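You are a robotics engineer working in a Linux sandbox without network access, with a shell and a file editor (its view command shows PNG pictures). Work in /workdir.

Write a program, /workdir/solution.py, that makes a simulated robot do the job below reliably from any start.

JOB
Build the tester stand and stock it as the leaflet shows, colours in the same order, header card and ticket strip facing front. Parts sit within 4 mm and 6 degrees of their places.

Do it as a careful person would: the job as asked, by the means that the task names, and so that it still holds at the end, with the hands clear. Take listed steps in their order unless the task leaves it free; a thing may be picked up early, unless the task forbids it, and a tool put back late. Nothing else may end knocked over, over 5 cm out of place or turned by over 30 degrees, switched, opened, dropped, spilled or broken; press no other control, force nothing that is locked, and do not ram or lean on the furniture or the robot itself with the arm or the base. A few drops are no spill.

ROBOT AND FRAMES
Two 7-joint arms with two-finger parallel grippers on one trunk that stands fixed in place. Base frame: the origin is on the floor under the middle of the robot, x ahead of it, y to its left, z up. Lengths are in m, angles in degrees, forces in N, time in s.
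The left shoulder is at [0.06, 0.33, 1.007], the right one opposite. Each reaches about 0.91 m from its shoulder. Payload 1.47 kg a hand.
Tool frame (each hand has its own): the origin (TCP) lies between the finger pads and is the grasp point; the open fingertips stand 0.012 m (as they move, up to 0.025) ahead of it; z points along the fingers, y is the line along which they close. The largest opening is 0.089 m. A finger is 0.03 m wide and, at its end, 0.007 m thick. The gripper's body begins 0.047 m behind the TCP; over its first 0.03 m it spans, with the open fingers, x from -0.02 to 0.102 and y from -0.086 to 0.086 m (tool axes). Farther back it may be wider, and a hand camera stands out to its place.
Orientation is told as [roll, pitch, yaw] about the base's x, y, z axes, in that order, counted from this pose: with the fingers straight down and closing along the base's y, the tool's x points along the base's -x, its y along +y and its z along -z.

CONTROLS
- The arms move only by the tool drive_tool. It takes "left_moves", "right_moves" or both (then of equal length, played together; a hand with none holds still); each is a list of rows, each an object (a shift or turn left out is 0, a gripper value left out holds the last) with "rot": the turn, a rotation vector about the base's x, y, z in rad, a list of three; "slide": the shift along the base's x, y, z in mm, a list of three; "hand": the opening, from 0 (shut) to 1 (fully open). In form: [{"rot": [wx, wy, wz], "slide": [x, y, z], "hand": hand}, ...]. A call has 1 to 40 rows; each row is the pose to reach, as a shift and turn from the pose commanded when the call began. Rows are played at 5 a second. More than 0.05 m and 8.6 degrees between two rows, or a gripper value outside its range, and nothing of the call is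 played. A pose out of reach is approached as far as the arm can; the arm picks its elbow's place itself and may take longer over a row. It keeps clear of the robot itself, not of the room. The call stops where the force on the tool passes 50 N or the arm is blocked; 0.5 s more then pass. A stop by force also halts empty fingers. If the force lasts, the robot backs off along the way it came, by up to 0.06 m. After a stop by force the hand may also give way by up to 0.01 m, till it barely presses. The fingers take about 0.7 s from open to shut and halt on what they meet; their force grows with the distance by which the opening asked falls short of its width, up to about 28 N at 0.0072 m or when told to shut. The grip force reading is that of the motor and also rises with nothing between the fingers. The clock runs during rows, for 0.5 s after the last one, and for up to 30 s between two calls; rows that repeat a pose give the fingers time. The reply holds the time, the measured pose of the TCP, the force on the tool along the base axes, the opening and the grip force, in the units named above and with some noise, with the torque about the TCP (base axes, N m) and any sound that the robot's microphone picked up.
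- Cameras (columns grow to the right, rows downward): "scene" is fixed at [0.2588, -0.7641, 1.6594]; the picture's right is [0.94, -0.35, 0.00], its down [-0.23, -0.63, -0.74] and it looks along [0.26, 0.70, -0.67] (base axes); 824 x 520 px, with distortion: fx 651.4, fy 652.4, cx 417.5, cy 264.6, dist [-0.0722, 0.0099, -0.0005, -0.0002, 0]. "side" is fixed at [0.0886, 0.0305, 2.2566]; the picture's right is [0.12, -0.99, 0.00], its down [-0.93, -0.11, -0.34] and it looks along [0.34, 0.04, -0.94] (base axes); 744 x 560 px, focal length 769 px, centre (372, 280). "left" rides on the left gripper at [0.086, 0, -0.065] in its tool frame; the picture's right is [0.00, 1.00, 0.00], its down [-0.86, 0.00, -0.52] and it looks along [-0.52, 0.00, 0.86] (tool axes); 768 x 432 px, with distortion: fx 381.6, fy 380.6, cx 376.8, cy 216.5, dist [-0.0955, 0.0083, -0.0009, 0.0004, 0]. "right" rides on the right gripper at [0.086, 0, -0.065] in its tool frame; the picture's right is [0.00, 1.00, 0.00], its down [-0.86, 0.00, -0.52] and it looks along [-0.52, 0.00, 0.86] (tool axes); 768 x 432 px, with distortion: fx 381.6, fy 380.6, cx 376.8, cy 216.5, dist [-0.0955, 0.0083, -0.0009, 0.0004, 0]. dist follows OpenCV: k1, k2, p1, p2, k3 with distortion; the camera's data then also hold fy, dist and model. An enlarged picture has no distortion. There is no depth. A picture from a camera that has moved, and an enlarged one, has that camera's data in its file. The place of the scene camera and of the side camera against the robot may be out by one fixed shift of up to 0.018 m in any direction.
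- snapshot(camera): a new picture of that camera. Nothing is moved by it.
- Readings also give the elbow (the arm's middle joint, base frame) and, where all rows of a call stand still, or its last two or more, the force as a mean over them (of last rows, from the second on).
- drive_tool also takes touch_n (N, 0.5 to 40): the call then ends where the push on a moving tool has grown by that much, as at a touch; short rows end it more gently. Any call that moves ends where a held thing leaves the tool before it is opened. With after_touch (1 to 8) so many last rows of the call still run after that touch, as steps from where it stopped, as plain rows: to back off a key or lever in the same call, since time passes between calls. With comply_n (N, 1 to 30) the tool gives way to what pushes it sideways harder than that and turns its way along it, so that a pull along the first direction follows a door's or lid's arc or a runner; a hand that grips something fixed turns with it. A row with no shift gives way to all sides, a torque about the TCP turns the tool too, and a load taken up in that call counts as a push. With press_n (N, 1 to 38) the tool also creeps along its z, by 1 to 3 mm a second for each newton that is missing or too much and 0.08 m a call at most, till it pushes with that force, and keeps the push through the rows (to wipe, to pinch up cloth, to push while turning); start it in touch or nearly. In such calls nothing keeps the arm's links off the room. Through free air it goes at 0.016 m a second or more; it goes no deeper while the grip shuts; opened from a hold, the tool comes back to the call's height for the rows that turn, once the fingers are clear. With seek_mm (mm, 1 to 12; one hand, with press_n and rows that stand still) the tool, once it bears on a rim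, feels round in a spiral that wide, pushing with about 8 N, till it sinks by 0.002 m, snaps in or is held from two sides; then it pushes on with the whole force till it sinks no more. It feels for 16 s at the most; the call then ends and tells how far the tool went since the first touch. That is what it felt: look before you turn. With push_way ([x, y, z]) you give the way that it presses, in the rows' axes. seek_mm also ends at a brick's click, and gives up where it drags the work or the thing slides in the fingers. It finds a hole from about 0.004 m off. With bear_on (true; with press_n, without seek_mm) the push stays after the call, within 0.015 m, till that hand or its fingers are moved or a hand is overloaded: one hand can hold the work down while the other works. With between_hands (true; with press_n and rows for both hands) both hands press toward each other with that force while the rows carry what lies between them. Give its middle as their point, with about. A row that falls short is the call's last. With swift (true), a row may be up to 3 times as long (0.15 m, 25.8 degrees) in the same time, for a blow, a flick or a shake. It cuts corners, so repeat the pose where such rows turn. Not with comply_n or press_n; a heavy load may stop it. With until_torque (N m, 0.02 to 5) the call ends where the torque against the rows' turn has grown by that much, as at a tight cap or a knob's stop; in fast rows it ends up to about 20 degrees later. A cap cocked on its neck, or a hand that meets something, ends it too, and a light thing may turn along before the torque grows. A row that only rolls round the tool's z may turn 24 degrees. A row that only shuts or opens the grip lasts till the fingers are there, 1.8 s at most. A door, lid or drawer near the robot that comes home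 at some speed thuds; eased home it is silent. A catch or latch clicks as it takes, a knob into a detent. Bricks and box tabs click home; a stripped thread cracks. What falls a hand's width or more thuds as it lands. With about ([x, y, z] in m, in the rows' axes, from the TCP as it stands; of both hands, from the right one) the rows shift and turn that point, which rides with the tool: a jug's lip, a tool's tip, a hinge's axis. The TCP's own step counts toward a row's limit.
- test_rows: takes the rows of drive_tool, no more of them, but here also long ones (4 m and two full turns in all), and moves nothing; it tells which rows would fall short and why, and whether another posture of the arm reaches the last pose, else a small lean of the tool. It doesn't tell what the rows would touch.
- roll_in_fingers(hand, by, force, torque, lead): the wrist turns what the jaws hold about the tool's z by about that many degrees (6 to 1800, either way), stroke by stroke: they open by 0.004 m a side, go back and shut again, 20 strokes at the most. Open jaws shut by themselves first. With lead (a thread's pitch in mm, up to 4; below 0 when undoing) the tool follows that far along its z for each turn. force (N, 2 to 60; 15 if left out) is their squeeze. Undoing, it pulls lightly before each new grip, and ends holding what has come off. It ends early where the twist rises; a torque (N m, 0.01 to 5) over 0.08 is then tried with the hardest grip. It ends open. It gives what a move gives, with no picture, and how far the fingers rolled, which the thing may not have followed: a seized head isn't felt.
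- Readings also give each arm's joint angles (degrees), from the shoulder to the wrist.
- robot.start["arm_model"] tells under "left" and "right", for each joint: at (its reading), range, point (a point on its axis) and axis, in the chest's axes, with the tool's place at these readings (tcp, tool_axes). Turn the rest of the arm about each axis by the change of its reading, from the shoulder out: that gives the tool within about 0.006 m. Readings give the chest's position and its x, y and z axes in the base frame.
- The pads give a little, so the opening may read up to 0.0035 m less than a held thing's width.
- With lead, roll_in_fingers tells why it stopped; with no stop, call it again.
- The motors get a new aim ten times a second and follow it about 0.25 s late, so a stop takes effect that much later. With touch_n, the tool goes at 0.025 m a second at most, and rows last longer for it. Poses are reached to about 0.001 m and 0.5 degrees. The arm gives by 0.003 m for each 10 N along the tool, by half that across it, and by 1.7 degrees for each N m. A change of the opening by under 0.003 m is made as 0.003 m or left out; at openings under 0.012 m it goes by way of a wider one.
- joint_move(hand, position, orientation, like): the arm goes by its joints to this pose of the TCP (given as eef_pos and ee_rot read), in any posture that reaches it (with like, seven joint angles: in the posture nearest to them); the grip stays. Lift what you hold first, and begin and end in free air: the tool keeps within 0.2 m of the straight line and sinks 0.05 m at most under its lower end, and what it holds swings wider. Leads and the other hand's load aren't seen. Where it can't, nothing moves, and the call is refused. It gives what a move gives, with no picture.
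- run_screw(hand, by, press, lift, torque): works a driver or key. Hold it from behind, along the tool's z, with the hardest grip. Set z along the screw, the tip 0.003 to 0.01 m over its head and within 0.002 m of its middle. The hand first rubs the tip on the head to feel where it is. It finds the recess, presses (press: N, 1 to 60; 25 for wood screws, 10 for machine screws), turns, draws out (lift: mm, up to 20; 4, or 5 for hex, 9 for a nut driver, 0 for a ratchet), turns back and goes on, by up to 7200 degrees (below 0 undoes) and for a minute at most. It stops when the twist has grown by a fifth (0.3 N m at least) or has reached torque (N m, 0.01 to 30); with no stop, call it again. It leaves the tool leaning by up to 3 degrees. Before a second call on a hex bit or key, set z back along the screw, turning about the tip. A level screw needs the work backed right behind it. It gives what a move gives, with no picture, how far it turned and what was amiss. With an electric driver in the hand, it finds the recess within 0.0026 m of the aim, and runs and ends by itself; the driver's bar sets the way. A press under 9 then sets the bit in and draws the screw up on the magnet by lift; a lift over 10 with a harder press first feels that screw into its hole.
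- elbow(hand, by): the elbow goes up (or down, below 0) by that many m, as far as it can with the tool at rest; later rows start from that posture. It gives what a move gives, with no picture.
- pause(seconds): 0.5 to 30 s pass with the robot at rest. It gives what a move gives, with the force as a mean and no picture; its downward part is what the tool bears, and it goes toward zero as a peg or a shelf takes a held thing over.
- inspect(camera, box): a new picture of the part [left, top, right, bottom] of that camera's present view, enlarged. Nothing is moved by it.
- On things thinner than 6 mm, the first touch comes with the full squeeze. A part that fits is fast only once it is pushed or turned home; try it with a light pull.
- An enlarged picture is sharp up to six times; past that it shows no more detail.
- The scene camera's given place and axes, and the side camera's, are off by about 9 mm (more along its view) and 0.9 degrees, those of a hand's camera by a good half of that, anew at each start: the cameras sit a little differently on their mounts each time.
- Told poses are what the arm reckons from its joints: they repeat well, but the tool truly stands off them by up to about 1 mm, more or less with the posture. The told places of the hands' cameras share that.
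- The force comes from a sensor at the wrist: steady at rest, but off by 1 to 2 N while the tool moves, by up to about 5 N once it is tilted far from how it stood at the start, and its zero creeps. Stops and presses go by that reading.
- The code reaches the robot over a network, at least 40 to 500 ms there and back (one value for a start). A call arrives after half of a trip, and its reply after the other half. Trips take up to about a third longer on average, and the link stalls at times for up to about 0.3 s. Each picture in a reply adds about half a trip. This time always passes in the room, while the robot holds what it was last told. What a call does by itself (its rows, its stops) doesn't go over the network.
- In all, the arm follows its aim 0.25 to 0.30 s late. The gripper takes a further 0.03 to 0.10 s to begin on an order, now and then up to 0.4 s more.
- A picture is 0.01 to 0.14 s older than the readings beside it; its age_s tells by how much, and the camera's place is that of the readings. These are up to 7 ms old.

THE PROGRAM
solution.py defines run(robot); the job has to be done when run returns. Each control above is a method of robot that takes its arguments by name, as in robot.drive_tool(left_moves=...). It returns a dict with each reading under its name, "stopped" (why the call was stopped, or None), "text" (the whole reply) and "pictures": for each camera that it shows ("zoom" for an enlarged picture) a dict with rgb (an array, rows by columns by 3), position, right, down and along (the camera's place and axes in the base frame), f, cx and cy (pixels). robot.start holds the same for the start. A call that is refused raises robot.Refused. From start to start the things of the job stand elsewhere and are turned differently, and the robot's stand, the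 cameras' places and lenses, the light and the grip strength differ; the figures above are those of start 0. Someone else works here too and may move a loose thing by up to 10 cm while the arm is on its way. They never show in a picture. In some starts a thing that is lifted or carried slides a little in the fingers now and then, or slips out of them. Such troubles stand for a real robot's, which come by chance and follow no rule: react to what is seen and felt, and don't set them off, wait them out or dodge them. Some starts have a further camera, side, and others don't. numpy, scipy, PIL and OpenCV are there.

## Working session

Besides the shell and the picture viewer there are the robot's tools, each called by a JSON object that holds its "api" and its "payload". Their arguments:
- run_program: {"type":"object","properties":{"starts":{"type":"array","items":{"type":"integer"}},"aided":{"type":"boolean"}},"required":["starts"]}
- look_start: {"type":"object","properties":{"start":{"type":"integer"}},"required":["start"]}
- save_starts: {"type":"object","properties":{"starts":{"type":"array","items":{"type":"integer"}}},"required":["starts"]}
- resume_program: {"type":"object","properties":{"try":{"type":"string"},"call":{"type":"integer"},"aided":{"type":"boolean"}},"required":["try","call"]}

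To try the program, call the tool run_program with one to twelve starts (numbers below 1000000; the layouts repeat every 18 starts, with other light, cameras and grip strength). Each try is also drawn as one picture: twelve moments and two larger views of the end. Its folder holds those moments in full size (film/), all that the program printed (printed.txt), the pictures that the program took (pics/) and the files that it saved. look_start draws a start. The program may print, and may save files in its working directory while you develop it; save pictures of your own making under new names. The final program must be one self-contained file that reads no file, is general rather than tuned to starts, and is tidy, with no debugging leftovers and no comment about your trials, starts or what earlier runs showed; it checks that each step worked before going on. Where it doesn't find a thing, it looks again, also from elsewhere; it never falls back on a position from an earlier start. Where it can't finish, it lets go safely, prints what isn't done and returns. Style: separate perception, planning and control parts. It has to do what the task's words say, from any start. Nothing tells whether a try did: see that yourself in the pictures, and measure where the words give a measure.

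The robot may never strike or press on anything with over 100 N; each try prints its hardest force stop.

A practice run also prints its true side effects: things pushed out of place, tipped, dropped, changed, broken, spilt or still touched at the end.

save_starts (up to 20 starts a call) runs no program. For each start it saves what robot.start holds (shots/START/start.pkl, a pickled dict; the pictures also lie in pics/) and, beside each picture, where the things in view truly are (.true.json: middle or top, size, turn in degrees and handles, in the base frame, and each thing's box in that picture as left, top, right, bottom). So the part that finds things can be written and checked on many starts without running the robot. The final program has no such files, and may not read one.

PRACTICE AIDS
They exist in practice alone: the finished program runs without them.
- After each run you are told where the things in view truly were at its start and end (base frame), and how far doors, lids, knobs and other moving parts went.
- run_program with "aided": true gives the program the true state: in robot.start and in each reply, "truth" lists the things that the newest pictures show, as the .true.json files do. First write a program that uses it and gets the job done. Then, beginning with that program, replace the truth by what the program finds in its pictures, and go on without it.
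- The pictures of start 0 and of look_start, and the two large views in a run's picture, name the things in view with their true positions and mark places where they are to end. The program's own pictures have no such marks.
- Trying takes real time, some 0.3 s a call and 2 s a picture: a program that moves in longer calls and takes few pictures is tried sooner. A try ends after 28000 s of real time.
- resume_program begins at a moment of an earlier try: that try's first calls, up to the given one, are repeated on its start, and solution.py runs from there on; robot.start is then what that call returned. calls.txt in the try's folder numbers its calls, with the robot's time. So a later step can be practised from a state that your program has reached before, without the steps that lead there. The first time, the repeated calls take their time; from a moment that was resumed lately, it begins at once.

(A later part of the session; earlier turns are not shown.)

{"api": "run_program", "payload": {"starts": [0,1,2,3,4,5,6,7], "aided": true}}

```text
start 0: the program ran to its end; ended at 982 s after 537 calls; force stops 0; side effects: none; picture: runs/040_start0/film.png
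truly, at the start (base frame, m): stand plinth middle [0.645, 0.16, 0.749], turned 31.0 degrees; stand side middle [0.744, 0.507, 0.8], turned -91.0 degrees; stand side middle [0.742, 0.375, 0.8], turned -91.0 degrees; riser block middle [0.551, 0.443, 0.76], turned -91.0 degrees; small-hole shelf middle [0.617, 0.442, 0.763], turned -91.0 degrees; large-hole shelf middle [0.689, 0.442, 0.763], turned -91.0 degrees; header card middle [0.781, 0.441, 0.784], turned -91.0 degrees; ticket strip middle [0.576, -0.125, 0.76], turned -90.0 degrees; red tester bottle middle [0.579, -0.289, 0.783], turned -32.0 degrees; red lip balm middle [0.634, -0.077, 0.78], turned -90.0 degrees; yellow tester bottle middle [0.696, -0.029, 0.789], turned -90.0 degrees; yellow lip balm middle [0.604, -0.242, 0.778], turned 13.0 degrees; green tester bottle middle [0.696, -0.221, 0.789], turned -90.0 degrees; green lip balm middle [0.634, -0.029, 0.78], turned -90.0 degrees; blue tester bottle middle [0.696, -0.077, 0.789], turned -90.0 degrees; blue lip balm middle [0.682, -0.283, 0.774], turned 51.0 degrees
truly, at the end (base frame, m): stand plinth middle [0.4, 0.089, 0.749], turned -89.0 degrees; stand side middle [0.408, -0.013, 0.802], turned 0.0 degrees; stand side middle [0.406, 0.191, 0.802], turned 0.0 degrees; riser block middle [0.423, 0.089, 0.768], turned -89.0 degrees; small-hole shelf middle [0.376, 0.089, 0.787], turned -89.0 degrees; large-hole shelf middle [0.424, 0.089, 0.821], turned -89.0 degrees; header card middle [0.456, 0.09, 0.866], turned -89.0 degrees; ticket strip middle [0.341, 0.088, 0.764], turned -89.0 degrees; red tester bottle middle [0.579, -0.289, 0.783], turned -32.0 degrees; red lip balm middle [0.634, -0.077, 0.78], turned -90.0 degrees; yellow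 tester bottle middle [0.696, -0.029, 0.789], turned -90.0 degrees; yellow lip balm middle [0.604, -0.242, 0.778], turned 13.0 degrees; green tester bottle middle [0.696, -0.221, 0.789], turned -90.0 degrees; green lip balm middle [0.634, -0.029, 0.78], turned -90.0 degrees; blue tester bottle middle [0.424, 0.052, 0.828], turned -65.0 degrees; blue lip balm middle [0.682, -0.283, 0.774], turned 51.0 degrees
Trouble: the header card did not go in.
Trouble: the header card did not go in.
Trouble: the header card did not go in.
Not done: green bottle, yellow bottle, red bottle, purple balm, blue balm, green balm, yellow balm, red balm.

start 1: the program ran to its end; ended at 652 s after 360 calls; force stops 0; side effects: none; picture: runs/040_start1/film.png
truly, at the start (base frame, m): stand plinth middle [0.61, 0.063, 0.749], turned -76.0 degrees; stand side middle [0.732, 0.418, 0.8], turned -90.0 degrees; stand side middle [0.732, 0.286, 0.8], turned -90.0 degrees; riser block middle [0.54, 0.352, 0.76], turned -90.0 degrees; small-hole shelf middle [0.606, 0.352, 0.763], turned -90.0 degrees; large-hole shelf middle [0.678, 0.352, 0.763], turned -90.0 degrees; header card middle [0.769, 0.352, 0.784], turned -90.0 degrees; ticket strip middle [0.57, -0.219, 0.76], turned -89.0 degrees; red tester bottle middle [0.573, -0.306, 0.787], turned -89.0 degrees; red lip balm middle [0.627, -0.17, 0.78], turned -89.0 degrees; yellow tester bottle middle [0.689, -0.121, 0.789], turned -89.0 degrees; yellow lip balm middle [0.562, -0.383, 0.774], turned 73.0 degrees; green tester bottle middle [0.691, -0.313, 0.789], turned -89.0 degrees; green lip balm middle [0.627, -0.122, 0.78], turned -89.0 degrees; blue tester bottle middle [0.689, -0.169, 0.789], turned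 -89.0 degrees; blue lip balm middle [0.577, -0.115, 0.778], turned -22.0 degrees
truly, at the end (base frame, m): stand plinth middle [0.401, 0.049, 0.749], turned -90.0 degrees; stand side middle [0.409, -0.053, 0.802], turned 0.0 degrees; stand side middle [0.407, 0.151, 0.802], turned 0.0 degrees; riser block middle [0.424, 0.048, 0.768], turned -90.0 degrees; small-hole shelf middle [0.377, 0.048, 0.787], turned -90.0 degrees; large-hole shelf middle [0.424, 0.048, 0.821], turned -90.0 degrees; header card middle [0.457, 0.049, 0.866], turned -89.0 degrees; ticket strip middle [0.341, 0.048, 0.764], turned -90.0 degrees; red tester bottle middle [0.575, -0.306, 0.787], turned -89.0 degrees; red lip balm middle [0.629, -0.17, 0.78], turned -89.0 degrees; yellow tester bottle middle [0.69, -0.121, 0.789], turned -89.0 degrees; yellow lip balm middle [0.562, -0.383, 0.774], turned 73.0 degrees; green tester bottle middle [0.693, -0.313, 0.789], turned -89.0 degrees; green lip balm middle [0.628, -0.122, 0.78], turned -89.0 degrees; blue tester bottle middle [0.424, 0.013, 0.828], turned -59.0 degrees; blue lip balm middle [0.579, -0.115, 0.778], turned -22.0 degrees
Not done: green bottle, yellow bottle, red bottle, purple balm, blue balm, green balm, yellow balm, red balm.

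start 2: the program ran to its end; ended at 787 s after 369 calls; force stops 0; side effects: none; picture: runs/040_start2/film.png
truly, at the start (base frame, m): stand plinth middle [0.623, -0.019, 0.749], turned 9.0 degrees; stand side middle [0.773, 0.312, 0.8], turned -89.0 degrees; stand side middle [0.775, 0.18, 0.8], turned -89.0 degrees; riser block middle [0.582, 0.242, 0.76], turned -89.0 degrees; small-hole shelf middle [0.648, 0.244, 0.763], turned -89.0 degrees; large-hole shelf middle [0.72, 0.245, 0.763], turned -89.0 degrees; header card middle [0.811, 0.247, 0.784], turned -89.0 degrees; ticket strip middle [0.626, -0.325, 0.76], turned -90.0 degrees; red tester bottle middle [0.746, -0.373, 0.789], turned -90.0 degrees; red lip balm middle [0.684, -0.277, 0.78], turned -90.0 degrees; yellow tester bottle middle [0.746, -0.229, 0.789], turned -90.0 degrees; yellow lip balm middle [0.65, -0.484, 0.774], turned -78.0 degrees; green tester bottle middle [0.703, -0.477, 0.783], turned -111.0 degrees; green lip balm middle [0.609, -0.424, 0.778], turned -3.0 degrees; blue tester bottle middle [0.746, -0.277, 0.789], turned -90.0 degrees; blue lip balm middle [0.651, -0.392, 0.778], turned -5.0 degrees
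truly, at the end (base frame, m): stand plinth middle [0.43, -0.039, 0.749], turned -90.0 degrees; stand side middle [0.436, 0.062, 0.802], turned 0.0 degrees; stand side middle [0.436, -0.142, 0.802], turned 0.0 degrees; riser block middle [0.452, -0.04, 0.768], turned -90.0 degrees; small-hole shelf middle [0.405, -0.039, 0.787], turned -90.0 degrees; large-hole shelf middle [0.452, -0.04, 0.821], turned -90.0 degrees; header card middle [0.81, 0.245, 0.784], turned -89.0 degrees; ticket strip middle [0.626, -0.325, 0.76], turned -90.0 degrees; red tester bottle middle [0.746, -0.373, 0.789], turned -90.0 degrees; red lip balm middle [0.684, -0.277, 0.78], turned -90.0 degrees; yellow tester bottle middle [0.746, -0.229, 0.789], turned -90.0 degrees; yellow lip balm middle [0.65, -0.484, 0.774], turned -78.0 degrees; green tester bottle middle [0.703, -0.477, 0.783], turned -111.0 degrees; green lip balm middle [0.609, -0.424, 0.778], turned -3.0 degrees; blue tester bottle middle [0.453, -0.076, 0.828], turned -63.0 degrees; blue lip balm middle [0.651, -0.392, 0.778], turned -5.0 degrees
Trouble: the low shelf did not go in.
Stopping: the ticket strip slipped out of the fingers.
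Not done: green bottle, yellow bottle, red bottle, purple balm, blue balm, green balm, yellow balm, red balm, ticket strip, header card.

start 3: the program ran to its end; ended at 980 s after 557 calls; force stops 0; side effects: none; picture: runs/040_start3/film.png
truly, at the start (base frame, m): stand plinth middle [0.569, 0.09, 0.749], turned 175.0 degrees; stand side middle [0.744, 0.414, 0.8], turned -89.0 degrees; stand side middle [0.746, 0.282, 0.8], turned -89.0 degrees; riser block middle [0.439, 0.319, 0.756], turned 74.0 degrees; small-hole shelf middle [0.619, 0.346, 0.763], turned -89.0 degrees; large-hole shelf middle [0.691, 0.347, 0.763], turned -89.0 degrees; header card middle [0.782, 0.348, 0.784], turned -89.0 degrees; ticket strip middle [0.576, -0.225, 0.76], turned -90.0 degrees; red tester bottle middle [0.696, -0.273, 0.789], turned -90.0 degrees; red lip balm middle [0.634, -0.177, 0.78], turned -90.0 degrees; yellow tester bottle middle [0.696, -0.129, 0.789], turned -90.0 degrees; yellow lip balm middle [0.572, -0.319, 0.778], turned 35.0 degrees; green tester bottle middle [0.696, -0.321, 0.789], turned -90.0 degrees; green lip balm middle [0.593, -0.381, 0.774], turned -50.0 degrees; blue tester bottle middle [0.644, -0.373, 0.783], turned 99.0 degrees; blue lip balm middle [0.595, -0.119, 0.778], turned -155.0 degrees
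truly, at the end (base frame, m): stand plinth middle [0.4, 0.041, 0.749], turned -90.0 degrees; stand side middle [0.407, 0.143, 0.802], turned 0.0 degrees; stand side middle [0.406, -0.061, 0.802], turned 0.0 degrees; riser block middle [0.422, 0.041, 0.768], turned 89.0 degrees; small-hole shelf middle [0.375, 0.042, 0.787], turned -90.0 degrees; large-hole shelf middle [0.423, 0.041, 0.821], turned -91.0 degrees; header card middle [0.456, 0.04, 0.866], turned -90.0 degrees; ticket strip middle [0.34, 0.042, 0.764], turned -90.0 degrees; red tester bottle middle [0.697, -0.273, 0.789], turned -90.0 degrees; red lip balm middle [0.635, -0.177, 0.78], turned -90.0 degrees; yellow tester bottle middle [0.697, -0.129, 0.789], turned -90.0 degrees; yellow lip balm middle [0.573, -0.319, 0.778], turned 35.0 degrees; green tester bottle middle [0.697, -0.321, 0.789], turned -90.0 degrees; green lip balm middle [0.593, -0.381, 0.774], turned -50.0 degrees; blue tester bottle middle [0.423, 0.005, 0.828], turned 147.0 degrees; blue lip balm middle [0.596, -0.119, 0.778], turned -155.0 degrees
Trouble: the ticket strip did not go in.
Trouble: the ticket strip did not go in.
Trouble: the ticket strip did not go in.
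Not done: green bottle, yellow bottle, red bottle, purple balm, blue balm, green balm, yellow balm, red balm.

start 4: the program ran to its end; ended at 688 s after 364 calls; force stops 0; side effects: none; picture: runs/040_start4/film.png
truly, at the start (base frame, m): stand plinth middle [0.616, 0.059, 0.749], turned -2.0 degrees; stand side middle [0.732, 0.418, 0.8], turned -90.0 degrees; stand side middle [0.732, 0.286, 0.8], turned -90.0 degrees; riser block middle [0.415, 0.393, 0.756], turned 114.0 degrees; small-hole shelf middle [0.606, 0.352, 0.763], turned -90.0 degrees; large-hole shelf middle [0.678, 0.352, 0.763], turned -90.0 degrees; header card middle [0.769, 0.352, 0.784], turned -90.0 degrees; ticket strip middle [0.576, -0.225, 0.76], turned -90.0 degrees; red tester bottle middle [0.696, -0.273, 0.789], turned -90.0 degrees; red lip balm middle [0.582, -0.13, 0.778], turned -69.0 degrees; yellow tester bottle middle [0.696, -0.129, 0.789], turned -90.0 degrees; yellow lip balm middle [0.561, -0.341, 0.778], turned -46.0 degrees; green tester bottle middle [0.696, -0.321, 0.789], turned -90.0 degrees; green lip balm middle [0.634, -0.129, 0.78], turned -90.0 degrees; blue tester bottle middle [0.696, -0.177, 0.789], turned -90.0 degrees; blue lip balm middle [0.712, -0.385, 0.774], turned 52.0 degrees
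truly, at the end (base frame, m): stand plinth middle [0.401, 0.047, 0.749], turned -90.0 degrees; stand side middle [0.408, -0.054, 0.802], turned 0.0 degrees; stand side middle [0.408, 0.15, 0.802], turned 0.0 degrees; riser block middle [0.424, 0.047, 0.768], turned 90.0 degrees; small-hole shelf middle [0.376, 0.048, 0.787], turned -90.0 degrees; large-hole shelf middle [0.424, 0.047, 0.821], turned -90.0 degrees; header card middle [0.457, 0.048, 0.866], turned -90.0 degrees; ticket strip middle [0.342, 0.046, 0.764], turned -90.0 degrees; red tester bottle middle [0.696, -0.273, 0.789], turned -90.0 degrees; red lip balm middle [0.582, -0.13, 0.778], turned -69.0 degrees; yellow tester bottle middle [0.696, -0.129, 0.789], turned -90.0 degrees; yellow lip balm middle [0.561, -0.341, 0.778], turned -46.0 degrees; green tester bottle middle [0.696, -0.321, 0.789], turned -90.0 degrees; green lip balm middle [0.634, -0.129, 0.78], turned -90.0 degrees; blue tester bottle middle [0.423, 0.011, 0.828], turned -56.0 degrees; blue lip balm middle [0.712, -0.385, 0.774], turned 52.0 degrees
Not done: green bottle, yellow bottle, red bottle, purple balm, blue balm, green balm, yellow balm, red balm.

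start 5: the program ran to its end; ended at 798 s after 380 calls; force stops 0; side effects: none; picture: runs/040_start5/film.png
truly, at the start (base frame, m): stand plinth middle [0.692, 0.007, 0.749], turned -165.0 degrees; stand side middle [0.784, 0.36, 0.8], turned -87.0 degrees; stand side middle [0.792, 0.229, 0.8], turned -87.0 degrees; riser block middle [0.596, 0.283, 0.76], turned -87.0 degrees; small-hole shelf middle [0.662, 0.287, 0.763], turned -87.0 degrees; large-hole shelf middle [0.734, 0.291, 0.763], turned -87.0 degrees; header card middle [0.825, 0.297, 0.784], turned -87.0 degrees; ticket strip middle [0.626, -0.275, 0.76], turned -90.0 degrees; red tester bottle middle [0.746, -0.323, 0.789], turned -90.0 degrees; red lip balm middle [0.655, -0.19, 0.778], turned -70.0 degrees; yellow tester bottle middle [0.746, -0.179, 0.789], turned -90.0 degrees; yellow lip balm middle [0.621, -0.373, 0.778], turned 114.0 degrees; green tester bottle middle [0.655, -0.436, 0.783], turned 83.0 degrees; green lip balm middle [0.606, -0.164, 0.778], turned -21.0 degrees; blue tester bottle middle [0.746, -0.227, 0.789], turned -90.0 degrees; blue lip balm middle [0.708, -0.433, 0.774], turned -97.0 degrees
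truly, at the end (base frame, m): stand plinth middle [0.431, 0.013, 0.749], turned -91.0 degrees; stand side middle [0.437, -0.089, 0.802], turned -1.0 degrees; stand side middle [0.439, 0.115, 0.802], turned -1.0 degrees; riser block middle [0.453, 0.013, 0.768], turned -91.0 degrees; small-hole shelf middle [0.406, 0.013, 0.787], turned -91.0 degrees; large-hole shelf middle [0.453, 0.012, 0.821], turned -90.0 degrees; header card middle [0.487, 0.013, 0.866], turned -91.0 degrees; ticket strip middle [0.372, 0.013, 0.764], turned -91.0 degrees; red tester bottle middle [0.747, -0.323, 0.789], turned -90.0 degrees; red lip balm middle [0.656, -0.19, 0.778], turned -71.0 degrees; yellow tester bottle middle [0.747, -0.179, 0.789], turned -90.0 degrees; yellow lip balm middle [0.622, -0.373, 0.778], turned 114.0 degrees; green tester bottle middle [0.655, -0.436, 0.783], turned 83.0 degrees; green lip balm middle [0.608, -0.164, 0.778], turned -22.0 degrees; blue tester bottle middle [0.453, -0.024, 0.828], turned -63.0 degrees; blue lip balm middle [0.708, -0.433, 0.774], turned -97.0 degrees
Not done: green bottle, yellow bottle, red bottle, purple balm, blue balm, green balm, yellow balm, red balm.

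start 6: the program ran to its end; ended at 959 s after 439 calls; force stops 0; side effects: none; picture: runs/040_start6/film.png
truly, at the start (base frame, m): stand plinth middle [0.571, 0.157, 0.749], turned -147.0 degrees; stand side middle [0.732, 0.518, 0.8], turned -90.0 degrees; stand side middle [0.732, 0.386, 0.8], turned -90.0 degrees; riser block middle [0.54, 0.452, 0.76], turned -90.0 degrees; small-hole shelf middle [0.606, 0.452, 0.763], turned -90.0 degrees; large-hole shelf middle [0.678, 0.452, 0.763], turned -90.0 degrees; header card middle [0.769, 0.452, 0.784], turned -90.0 degrees; ticket strip middle [0.576, -0.125, 0.76], turned -90.0 degrees; red tester bottle middle [0.696, -0.173, 0.789], turned -90.0 degrees; red lip balm middle [0.561, -0.238, 0.778], turned 7.0 degrees; yellow tester bottle middle [0.696, -0.029, 0.789], turned -90.0 degrees; yellow lip balm middle [0.634, -0.221, 0.78], turned -90.0 degrees; green tester bottle middle [0.696, -0.125, 0.789], turned -141.0 degrees; green lip balm middle [0.634, -0.029, 0.78], turned -90.0 degrees; blue tester bottle middle [0.696, -0.077, 0.789], turned -90.0 degrees; blue lip balm middle [0.66, -0.284, 0.774], turned 162.0 degrees
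truly, at the end (base frame, m): stand plinth middle [0.4, 0.09, 0.749], turned -90.0 degrees; stand side middle [0.407, 0.192, 0.802], turned 0.0 degrees; stand side middle [0.406, -0.012, 0.802], turned 0.0 degrees; riser block middle [0.423, 0.09, 0.768], turned -90.0 degrees; small-hole shelf middle [0.375, 0.091, 0.787], turned -90.0 degrees; large-hole shelf middle [0.423, 0.09, 0.821], turned -90.0 degrees; header card middle [0.456, 0.089, 0.866], turned -90.0 degrees; ticket strip middle [0.34, 0.091, 0.764], turned -90.0 degrees; red tester bottle middle [0.694, -0.173, 0.789], turned -89.0 degrees; red lip balm middle [0.56, -0.239, 0.778], turned 7.0 degrees; yellow tester bottle middle [0.693, -0.029, 0.789], turned -90.0 degrees; yellow lip balm middle [0.633, -0.221, 0.78], turned -90.0 degrees; green tester bottle middle [0.694, -0.125, 0.789], turned -141.0 degrees; green lip balm middle [0.631, -0.029, 0.78], turned -90.0 degrees; blue tester bottle middle [0.423, 0.054, 0.828], turned -71.0 degrees; blue lip balm middle [0.66, -0.284, 0.774], turned 162.0 degrees
Trouble: the hand met something at the riser.
Trouble: the low shelf did not go in.
Not done: green bottle, yellow bottle, red bottle, purple balm, blue balm, green balm, yellow balm, red balm.

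start 7: the program ran to its end; ended at 803 s after 408 calls; force stops 0; side effects: none; picture: runs/040_start7/film.png
truly, at the start (base frame, m): stand plinth middle [0.56, 0.068, 0.749], turned -137.0 degrees; stand side middle [0.736, 0.42, 0.8], turned -91.0 degrees; stand side middle [0.733, 0.288, 0.8], turned -91.0 degrees; riser block middle [0.542, 0.358, 0.76], turned -91.0 degrees; small-hole shelf middle [0.608, 0.356, 0.763], turned -91.0 degrees; large-hole shelf middle [0.68, 0.355, 0.763], turned -91.0 degrees; header card middle [0.772, 0.353, 0.784], turned -91.0 degrees; ticket strip middle [0.576, -0.225, 0.76], turned -90.0 degrees; red tester bottle middle [0.688, -0.391, 0.783], turned 53.0 degrees; red lip balm middle [0.566, -0.12, 0.778], turned -46.0 degrees; yellow tester bottle middle [0.696, -0.129, 0.789], turned -90.0 degrees; yellow lip balm middle [0.618, -0.389, 0.774], turned 123.0 degrees; green tester bottle middle [0.696, -0.321, 0.789], turned -90.0 degrees; green lip balm middle [0.698, -0.269, 0.78], turned 98.0 degrees; blue tester bottle middle [0.696, -0.177, 0.789], turned -90.0 degrees; blue lip balm middle [0.605, -0.246, 0.778], turned -140.0 degrees
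truly, at the end (base frame, m): stand plinth middle [0.401, 0.06, 0.749], turned -91.0 degrees; stand side middle [0.406, -0.042, 0.802], turned -1.0 degrees; stand side middle [0.409, 0.162, 0.802], turned -1.0 degrees; riser block middle [0.424, 0.06, 0.768], turned -91.0 degrees; small-hole shelf middle [0.376, 0.061, 0.787], turned -91.0 degrees; large-hole shelf middle [0.423, 0.061, 0.821], turned -91.0 degrees; header card middle [0.456, 0.059, 0.866], turned -91.0 degrees; ticket strip middle [0.341, 0.062, 0.764], turned -91.0 degrees; red tester bottle middle [0.688, -0.391, 0.783], turned 53.0 degrees; red lip balm middle [0.566, -0.12, 0.778], turned -47.0 degrees; yellow tester bottle middle [0.696, -0.129, 0.789], turned -90.0 degrees; yellow lip balm middle [0.618, -0.389, 0.774], turned 123.0 degrees; green tester bottle middle [0.696, -0.321, 0.789], turned -90.0 degrees; green lip balm middle [0.698, -0.269, 0.78], turned 98.0 degrees; blue tester bottle middle [0.422, 0.025, 0.828], turned -57.0 degrees; blue lip balm middle [0.605, -0.246, 0.778], turned -140.0 degrees
Trouble: the ticket strip slipped out of the fingers.
Not done: green bottle, yellow bottle, red bottle, purple balm, blue balm, green balm, yellow balm, red balm.
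```

```bash
cd /workdir; ls; ls runs | tail -20; grep -h 'WHEN\|TIPPED\|LOOKED\|laid\|TROUBLE' runs/040_start0/log.txt | cut -c1-220 | head -50
```

```text
__pycache__
build.sh
chk.py
cols.pkl
dev.py
devhook.py
e1.py
e2.py
e3.py
e4.py
e5.py
e6.py
ed.py
exp.py
exp2.py
exp3.py
exp4.py
exp5.py
final_v1.py
fl.sh
lib.py
meas.py
mk.sh
montage.py
mount13L.pkl
mount13R.pkl
o1.txt
o2.txt
pics
rect.py
runs
shots
slides.py
solution.py
src
src_v1
src_v2
src_v3
src_v4
src_v5
src_v6
src_v7
start0
sumry.sh
t1.py
t10.py
t11.py
t12.py
t13.py
t14.py
t15.py
t16.py
t17.py
t18.py
t19.py
t2.py
t20.py
t21.py
t22.py
t23.py
t24.py
t25.py
t26.py
t27.py
t28.py
t29.py
t3.py
t30.py
t31.py
t32.py
t33.py
t34.py
t35.py
t36.py
t37.py
t38.py
t39.py
t4.py
t40.py
t41.py
t42.py
t43.py
t44.py
t45.py
t46.py
t47.pkl
t47.py
t48.py
t49.py
t5.py
t50.py
t51.py
t52.pkl
t52.py
t53.py
t54.py
t55.py
t56.py
t57.py
t58.py
t59.py
t6.py
t60.py
t61.py
t62.py
t63.py
t64.py
t7.py
t8.py
t9.py
tail.sh
track.py
tries.py
view
037_start769665
037_start87251
038_start633948
038_start769665
039_start0
039_start1
039_start2
039_start3
039_start4
039_start5
039_start6
039_start7
040_start0
040_start1
040_start2
040_start3
040_start4
040_start5
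040_start6
040_start7
[46] WHEN left side
[135] TIPPED right side 1 [('stand side', 5), ('stand side', 0)]
[193] LOOKED [('right side', '[1.7 0.8 -0.1|-0.3 0.7 -0.1]', 'T[-0.5 -1.3 0.0] t1'), ('left side', '[-0.4 0.2 0.0|-0.1 0.2 -0.0]', 'T[-0.5 1.2 0.2] t0'), ('low shelf', '[0.9 0.7 -0.0|0.2 0.1 0.1]', 'T[-0.9 -0.2 0.2] t0')
[261]   laid ticket strip change [0.0 -2.3 0.7|-10.0 0.0 0.1] m1.09 least 1.04 T[-1.2 1.8 0.2] t90
[367] !! TROUBLE the header card did not go in
[430] !! TROUBLE the header card did not go in
[492] !! TROUBLE the header card did not go in
[525] LOOKED [('right side', '[1.4 0.9 -0.2|-0.2 0.5 -0.3]', 'T[0.7 -1.2 -0.0] t0'), ('left side', '[0.2 0.0 -0.1|-0.2 0.6 -0.1]', 'T[-0.3 -0.1 0.0] t0'), ('low shelf', '[0.9 0.7 -0.0|0.2 0.1 0.1]', 'T[-0.7 -0.6 0.2] t0'
```

```bash
cd /workdir; cat exp5.py; cat src/60_job*
```

```text
# experiment: tip the sides on purpose, and let the strip fall flat on the table
wrap_method(Lookout,'look_over',None,lambda L,r:log('LOOKED',[(p.name,six(inverse(L.scene.plinth.pose@p.seat)@p.pose),vs_truth(p)) for p in L.scene.framework()[2:]]))
wrap_function('laid_flat',lambda r,b,s,body,se,l:log('  laid',body.name,'change',six(inverse(body.pose)@r),'m%.2f least %.2f'%(_last['merit'],l),vs_truth(body.at(r))))
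def _tip(self,name,way):
    side=self.scene.named(name); arm=self.lookout.free_arm(side.middle()); tool=round_post(self.scene,side,arm)
    self.mover.make_room(arm,side.middle()); self.mover.travel(arm,raised(tool,50),30); arm.move(tool,step=8); arm.grip(9)
    arm.move(shift(*way*10.5*self.scene.plinth.pose[:3,0])@tool,step=2); arm.grip(24); arm.move(raised(arm.aim,50),step=8)
    arm.look(); log('TIPPED',name,way,[(t['name'],t['tilt']) for t in _truth['now'] if 'side' in t['name']])
def _build(self):
    scene=self.scene; seed=int(abs(self.rig.readings['left_eef_pos'][0]*1e4+self.rig.readings['right_eef_pos'][1]*1e5)); rng=np.random.default_rng(seed)
    self.persist(self.lookout.survey); self.persist(self.feel_level, scene.plinth); self.persist(self.bring_plinth, scene.plinth)
    when=['left side','left side','low shelf','high shelf','blue bottle'][seed%5]; log('WHEN',when)
    for part in scene.parts[:7]+scene.parts[15:]:
        if part.name=='ticket strip':
            arm=self.pick(part); x,y=[(436,-394),(330,-300),(520,-430),(350,-200),(560,30)][int(rng.integers(5))]
            goal=flat(x,y,scene.table+30,rng.uniform(-40,40)+yaw_of(part.pose))@turn(X,rng.choice([-25,25]))@inverse(arm.in_hand)
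            try: self.mover.make_room(arm,goal[:3,3]); self.mover.travel(arm,goal)
            except Trouble: pass
            arm.let_go(30); log('DROPPED strip'); self.mover.get_clear(); self.lookout.find_again(part)
        self.persist(lambda:self.install(part),part)
        if part.name==when: _tip(self,str(rng.choice(['left side','right side'])),int(rng.choice([-1,1])))
        if part.name=='riser': self.persist(self.draw_tray)
        if part.name=='high shelf': self.persist(self.square_up)
    self.mend()
Job.build=_build
# ======================================================================================
# The job
# ======================================================================================

ATTEMPTS = 8
TRAY_REACH = 690.0


class Job:
    def __init__(self, robot):
        self.rig, self.scene = Rig(robot), Scene()
        self.mover = Mover(self.rig, self.scene)
        self.lookout = Lookout(self.rig, self.scene, self.mover)
        self.tray_home = None

    # ---- the plinth and the tray ----

    def plan_drag(self, site, arms):
        plan = choose_drag(self.scene, site, arms)
        if plan is None:
            raise Trouble("there is no way to slide the plinth")
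        return plan

    def reach_plinth(self, site):
        """Bring a hand to just over the plinth; returns the plan for sliding it to the site."""
        plinth = self.scene.plinth
        arm, hold, width, _ = self.plan_drag(site, self.rig.arms)
        self.mover.park(self.rig.other(arm))
        self.mover.travel(arm, within_reach(arm.shoulder, shift(z=70) @ plinth.pose @ hold), width + 14)
        self.expect(arm, plinth)
        arm, hold, width, poses = self.plan_drag(site, [arm])
        self.mover.travel(arm, shift(z=25) @ plinth.pose @ hold, width + 14)
        return arm, hold, width, poses

    def feel_level(self):
        """Touch the floor of the plinth's recess. That gives the table's height, on which the cameras' calibration rests."""
        plinth = self.scene.plinth
        arm, hold, _, _ = self.reach_plinth(choose_site(self.scene))
        aimed_at, above = plinth.pose, arm.aim
        touched = arm.feel_to(shift(z=-20) @ plinth.pose @ hold, force=3, step=1.0)
        level = arm.pose[2, 3] - fingertip_reach(arm.opening) - 12
        arm.move(above, within_reach(arm.shoulder, shift(z=45) @ above))
        self.expect(arm, plinth)
        if not touched or distance(aimed_at, plinth.pose) > 5:
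            raise Trouble("the plinth was not felt")
        self.lookout.calibrate_at(level)

    def bring_plinth(self):
        """Slide the plinth to where both hands can work on it, its front toward the robot."""
        scene, plinth = self.scene, self.scene.plinth
        site, level = choose_site(scene), scene.table
        if distance(plinth.pose, site) < 15 and angle_between(plinth.pose, site) < 4:
            return
        arm, hold, width, poses = self.reach_plinth(site)
        if arm.feel_to(plinth.pose @ hold, step=3) and distance(arm.pose, plinth.pose @ hold) > 3:
            raise Trouble("the hand met something at the plinth")
        self.expect(arm, plinth, hard_to_see=True)
        arm.take(plinth, hold, width)
        try:
            stopped = arm.play([pose @ inverse(arm.in_hand) for pose in poses + poses[-1:]])
        finally:
            plinth.pose = flat(*plinth.pose[:2, 3], level, yaw_of(plinth.pose))
            arm.let_go(14)
        arm.move(shift(z=60) @ arm.aim)
        if stopped or refit_stand(scene, [arm.look()], (8, 4, 2, 1))["plinth"] < 0.6:
            raise Trouble("the plinth did not come along")

    def draw_tray(self):
        """Bring the parts tray nearer if its last row is out of reach."""
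        self.tray_home = self.scene.fixtures["parts tray"].pose if self.tray_home is None else self.tray_home
        excess = np.linalg.norm((carry(self.tray_home, (0, 163, 0)) - self.rig.left.shoulder)[:2]) - TRAY_REACH
        if excess > 0:
            self.slide_tray(shift(-max(excess, 20)) @ self.tray_home)

    def return_tray(self):
        self.slide_tray(self.tray_home)

    def slide_tray(self, goal):
        """Pinch the parts tray's front rim and slide the tray."""
        scene, arm = self.scene, self.rig.left
        tray = scene.fixtures["parts tray"]
        if distance(tray.pose, goal) < 5:
            return
        cargo = {part: inverse(tray.pose) @ part.pose for part in scene.loose()
                 if np.abs(carry(inverse(tray.pose), part.middle())[:2] - (0, 43)).max() < 137}
        hold = tool_pose((0, PARTS_TRAY_FRONT, 7 + fingertip_reach(3)), 0)
        self.mover.make_room(arm, tray.pose[:3, 3])
        self.mover.travel(arm, shift(z=40) @ tray.pose @ hold, 24)
        if arm.feel_to(tray.pose @ hold):
            raise Trouble("the tray's rim was missed")
        arm.grip(13)
        arm.take(tray, hold, 3)
        try:
            start, way = arm.aim, goal[:3, 3] - tray.pose[:3, 3]
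            shares = (1 - np.cos(np.linspace(0, np.pi, 8 + int(np.linalg.norm(way) / 4)))) / 2
            arm.play([shift(*share * way) @ start for share in shares])
        finally:
            arm.let_go(20)
            tray.pose = flat(*tray.pose[:2, 3], scene.table, yaw_of(tray.pose))
            for part, in_tray in cargo.items():
                part.pose = tray.pose @ in_tray
        arm.move(shift(z=40) @ arm.aim)
        if distance(tray.pose, goal) > 8:
            raise Trouble("the tray did not come along")

    # ---- the parts ----

    def expect(self, arm, body, hard_to_see=False):
        if not confirm(self.scene, body, [arm.look()], GLIMPSED if hard_to_see or not stands_up(body) else STILL_THERE):
            raise Trouble(f"the {body.name} is not where it was")

    def post_watcher(self, arm, part, in_hand):
        """Put the free hand where it sees the part go in."""
        watcher, place = self.rig.other(arm), shift(z=part.entry + 4) @ self.scene.release_of(part)
        post = choose_post(self.scene, watcher, part, place, place @ inverse(in_hand))
        if post is not watcher.aim:
            self.mover.travel(watcher, post, FULL_OPENING)

    def clasp(self, arm, part, grip):
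        arm.take(part, grip.hold, grip.width)
        part.pose = arm.pose @ squared_up(arm.in_hand, grip.hold, PAD_MIDDLE)
        arm.note_hold(part)

    def straddle(self, part, grasp):
        """Lower the open fingers round a part."""
        arm, grip = grasp.arm, grasp.grip
        above = part.top() + 35 - carry(part.pose @ grasp.approach, fingertip_reach(grip.width) * Z)[2]
        self.mover.make_room(arm, part.middle())
        self.mover.travel(arm, within_reach(arm.shoulder, raised(part.pose @ grasp.approach, above)), grasp.opening)
        if arm.sign * (part.middle() - self.scene.plinth.middle())[1] > 100 and lean_of(grip.hold) < MOST_LEAN:
            self.post_watcher(arm, part, inverse(grip.hold))
        self.expect(arm, part)
        tool = part.pose @ grasp.approach
        self.mover.travel(arm, within_reach(arm.shoulder, raised(tool, above - 18)))
        met = arm.feel_to(raised(tool, min(above - 18, STRAIGHT_IN)), raised(tool, 12))
        if met or (arm.feel_to(tool, step=3) and distance(arm.pose, tool) > grip.slack + 1):
            raise Trouble(f"the hand met something at the {part.name}")
        self.expect(arm, part)

    def pick(self, part):
        """Take a part from wherever it stands or lies; returns the arm that holds it."""
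        if part.printed:
            self.lookout.read_print(part)
        grasp = choose_grasp(self.scene, part, self.rig.arms)
        if grasp is None:
            raise Trouble(f"no hand can get at the {part.name}")
        arm, part.pose = grasp.arm, grasp.pose
        part.tried += (grasp,)
        self.straddle(part, grasp)
        self.clasp(arm, part, grasp.grip)
        part.stood = part.pose if stands_up(part) else part.stood
        arm.move(raised(arm.aim, LIFT), step=6)
        return arm

    def hand_over(self, giver):
        """Pass a part to the other hand, which takes it at right angles to the first; returns that arm."""
        part, taker = giver.held, self.rig.other(giver)
        meeting = choose_meeting(self.scene, giver, taker)
        if meeting is None:
            self.set_down(giver)
            raise Trouble(f"the {part.name} had to be put down for a better grip")
        giver.in_hand, pose, grip = meeting
        opening = min(grip.width + 20, FULL_OPENING)
        self.mover.park(taker, pose[1, 3])
        self.mover.travel(giver, pose @ inverse(giver.in_hand))
        self.mover.travel(taker, part.pose @ grip.hold @ STAND_OFF, opening)
        self.lookout.gauge_in_air(giver, part)
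        taker.move(part.pose @ grip.hold @ STAND_OFF)
        try:
            if taker.feel_to(part.pose @ grip.hold):
                raise Trouble(f"the hand met something at the {part.name}")
            self.clasp(taker, part, grip)
            giver.let_go(14)
        finally:
            free = giver if taker.held else taker
            free.grip(max(opening, free.opening))
            free.move(free.aim @ STAND_OFF, step=10)
        return taker

    def regrip(self, arm):
        """Pass a part that had fallen from hand to hand till one holds it by its top; returns that arm."""
        while lean_of(inverse(arm.in_hand)) > MOST_LEAN:
            arm = self.hand_over(arm)
        return arm

    def tool_for(self, arm, height, nudge=(0, 0)):
        """The tool's pose that holds its part this high over where it is to be let go."""
        return shift(z=height) @ self.scene.release_of(arm.held) @ shift(*nudge) @ inverse(arm.in_hand)

    def line_up(self, arm, part, nudge):
        """Bring the part just over its guides, coming in anew while the joints stop too far off."""
        for attempt in range(5):
            goal = self.tool_for(arm, part.entry + 1.2, nudge)
            arm.move(*[shift(z=2) @ goal @ turn(Z, (-1) ** attempt)] * (attempt > 0), goal, step=3)
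            if np.abs(misfit(part, self.scene.release_of(part) @ shift(*nudge))[:, :2]).max() < 0.45 + 0.05 * attempt:
                return

    def insert(self, arm, part):
        """Carry the part over the stand and lower it into its guides."""
        scene, ready = self.scene, part.entry + 3
        above = max(body.top() for body in scene.stand()) - scene.release_of(part)[2, 3]
        if self.rig.other(arm).sign * (self.rig.other(arm).aim - scene.release_of(part))[1, 3] < 170:
            self.mover.make_room(arm, scene.release_of(part)[:3, 3])
        self.mover.travel(arm, self.tool_for(arm, above + 25))
        self.post_watcher(arm, part, arm.in_hand)
        self.lookout.gauge(arm, part, thorough=True)
        arm.move(self.tool_for(arm, above + 10))
        blocked = arm.feel_to(self.tool_for(arm, ready))
        for attempt in range(6):
            if blocked:
                arm.move(shift(z=max(3, ready - misfit(part, scene.release_of(part))[:, 2].min())) @ arm.aim, step=4)
            self.lookout.gauge(arm, part, thorough=blocked and attempt % 2 == 0)
            if blocked and arm.feel_to(self.tool_for(arm, ready)):
                continue
            nudge = nudge_after(part.misses)
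            self.line_up(arm, part, nudge)
            arm.feel_to(self.tool_for(arm, 0.2, nudge), step=1.5)
            blocked = np.abs(misfit(part, scene.release_of(part))).max() > np.clip(part.entry / 3, 2.5, 4)
            if not blocked:
                return
            part.misses += 1
        raise Trouble(f"the {part.name} did not go in")

    def right_up(self, part):
        """See whether a plate leans in its slot, and draw it upright by its top edge under a light push."""
        scene, arm = self.scene, min(self.rig.arms, key=lambda arm: distance(arm.aim, part.pose))
        self.mover.make_room(arm, part.middle())
        for _ in range(ATTEMPTS):
            self.mover.travel(arm, raised(on_top_edge(scene, part, arm, -11), 25), 0)
            lean = lean_in_slot(scene, part, arm.look())
            if lean is None or abs(lean) > 1.5 * FULL_LEAN:
                raise Trouble(f"the {part.name} is not seen in its slot")
            if abs(lean) < 0.4 * FULL_LEAN:
                part.pose = scene.place_of(part)
                return
            start, way = on_top_edge(scene, part, arm, lean), -np.sign(lean) * FULL_LEAN * scene.place_of(part)[:3, 1]
            arm.move(raised(start, 20))
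            if arm.feel_to(raised(start, 8)) or not arm.feel_to(raised(start, -5), force=3, step=1.0):
                raise Trouble(f"the top of the {part.name} was not felt")
            arm.play([shift(*share * way) @ arm.aim for share in np.clip(np.linspace(-0.3, 1.2, 16), 0, 1)], press_n=3)
            arm.move(raised(arm.aim, 20), step=6)
        raise Trouble(f"the {part.name} does not stay upright")

    def square_up(self):
        """See whether the sides have tipped in their slots, and right them by closing the fingers round their posts."""
        for _ in range(ATTEMPTS):
            self.lookout.look_over()
            if not self.scene.tipped_sides():
                return
            side = self.scene.tipped_sides()[0]
            arm = self.lookout.free_arm(side.middle())
            tool = round_post(self.scene, side, arm)
            self.mover.make_room(arm, side.middle())
            self.mover.travel(arm, raised(tool, 50), 44)
            if arm.feel_to(tool):
                raise Trouble(f"the hand met something at the {side.name}")
            for opening in (32, 24, 16, 8, 24):
                arm.grip(opening)
            arm.move(raised(tool, 50), step=8)
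        raise Trouble("the sides do not stay upright")

    def seat(self, arm, part):
        self.insert(arm, part)
        arm.let_go(release_spare(self.scene, arm))
        part.pose = self.scene.place_of(part)
        arm.move(raised(arm.aim, part.top() + 20 - carry(arm.aim, fingertip_reach(arm.opening) * Z)[2]), step=8)
        self.lookout.check_seat(arm, part)

    def install(self, part):
        """Get a part into its place, from whatever state it is in."""
        scene, arm = self.scene, self.rig.holder()
        if part.pose is None:
            raise Trouble(f"the {part.name} was not found")
        if arm is not None or not scene.is_home(part):
            self.seat(self.regrip(arm or self.pick(part)), part)
        if not scene.is_home(part):
            raise Trouble(f"the {part.name} does not sit in its place")
        if part.tips:
            self.right_up(part)
        scene.built.append(part)

    def set_down(self, arm):
        """Put what the hand holds on a free spot of the table."""
        tool = choose_spot(self.scene, arm)
        if tool is None:
            raise Trouble(f"there is no room to put down the {arm.held.name}")
        self.mover.make_room(arm, tool[:3, 3])
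        self.mover.travel(arm, shift(z=35) @ tool)
        arm.feel_to(shift(z=-6) @ tool, force=3, step=2)
        arm.let_go(14)
        self.mover.withdraw(arm)

    # ---- the whole ----

    def persist(self, step, subject=None):
        """Do a step; after trouble, get clear, look again at what it deals with and try anew."""
        for attempt in range(ATTEMPTS):
            try:
                if attempt:
                    self.recover(subject, attempt)
                return step()
            except (Trouble, ValueError) as trouble:
                print(f"Trouble: {trouble}.")
        raise Trouble(f"{ATTEMPTS} attempts in a row have failed")

    def recover(self, subject, attempt):
        if self.scene.plinth.pose is None:
            return
        for arm in self.rig.arms:
            if arm.held is not None and arm.held not in self.scene.parts:
                arm.let_go(14)
        self.mover.get_clear()
        if subject is None:
            return
        holder = self.rig.holder()
        self.lookout.find_again(self.scene.plinth if holder else subject)
        if self.scene.tipped_sides():
            self.square_up()
        elif holder and attempt % 2 == 0 and holder.held_width > 8:
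            self.set_down(holder)

    def mend(self):
        """Look the finished stand over, look closer at whatever seems amiss or may have tipped, and put that right."""
        scene = self.scene
        faults = self.persist(self.lookout.faults, scene.plinth)
        for part in [part for part in scene.parts if part in faults or part.tips]:
            scene.built.remove(part)
            if part in faults:
                self.persist(lambda: self.lookout.find_again(part))
            self.persist(lambda: self.install(part), part)

    def build(self):
        self.persist(self.lookout.survey)
        self.persist(self.feel_level, self.scene.plinth)
        self.persist(self.bring_plinth, self.scene.plinth)
        for part in self.scene.parts:
            self.persist(lambda: self.install(part), part)
            if part.name == "riser":
                self.persist(self.draw_tray)
            elif part.name == "high shelf":
                self.persist(self.square_up)
        self.mend()

    def wind_up(self):
        """Leave nothing in the hands, the tray where it stood and the hands clear."""
        steps = [lambda: self.set_down(self.rig.holder())] * (self.rig.holder() is not None)
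        steps += [self.return_tray] * (self.tray_home is not None)
        steps += [self.mover.get_clear] * (self.scene.plinth.pose is not None)
        for step in steps:
            try:
                self.persist(step)
            except Trouble as trouble:
                print(f"Not tidied up: {trouble}.")

    def undone(self):
        if not self.scene.parts:
            return ["the whole stand"]
        return [part.name for part in self.scene.parts if part not in self.scene.built]


def run(robot):
    job = Job(robot)
    try:
        job.build()
    except Trouble as trouble:
        print(f"Stopping: {trouble}.")
    finally:
        job.wind_up()
    print("Not done: " + ", ".join(job.undone()) + "." if job.undone() else "The stand is built and stocked.")
```

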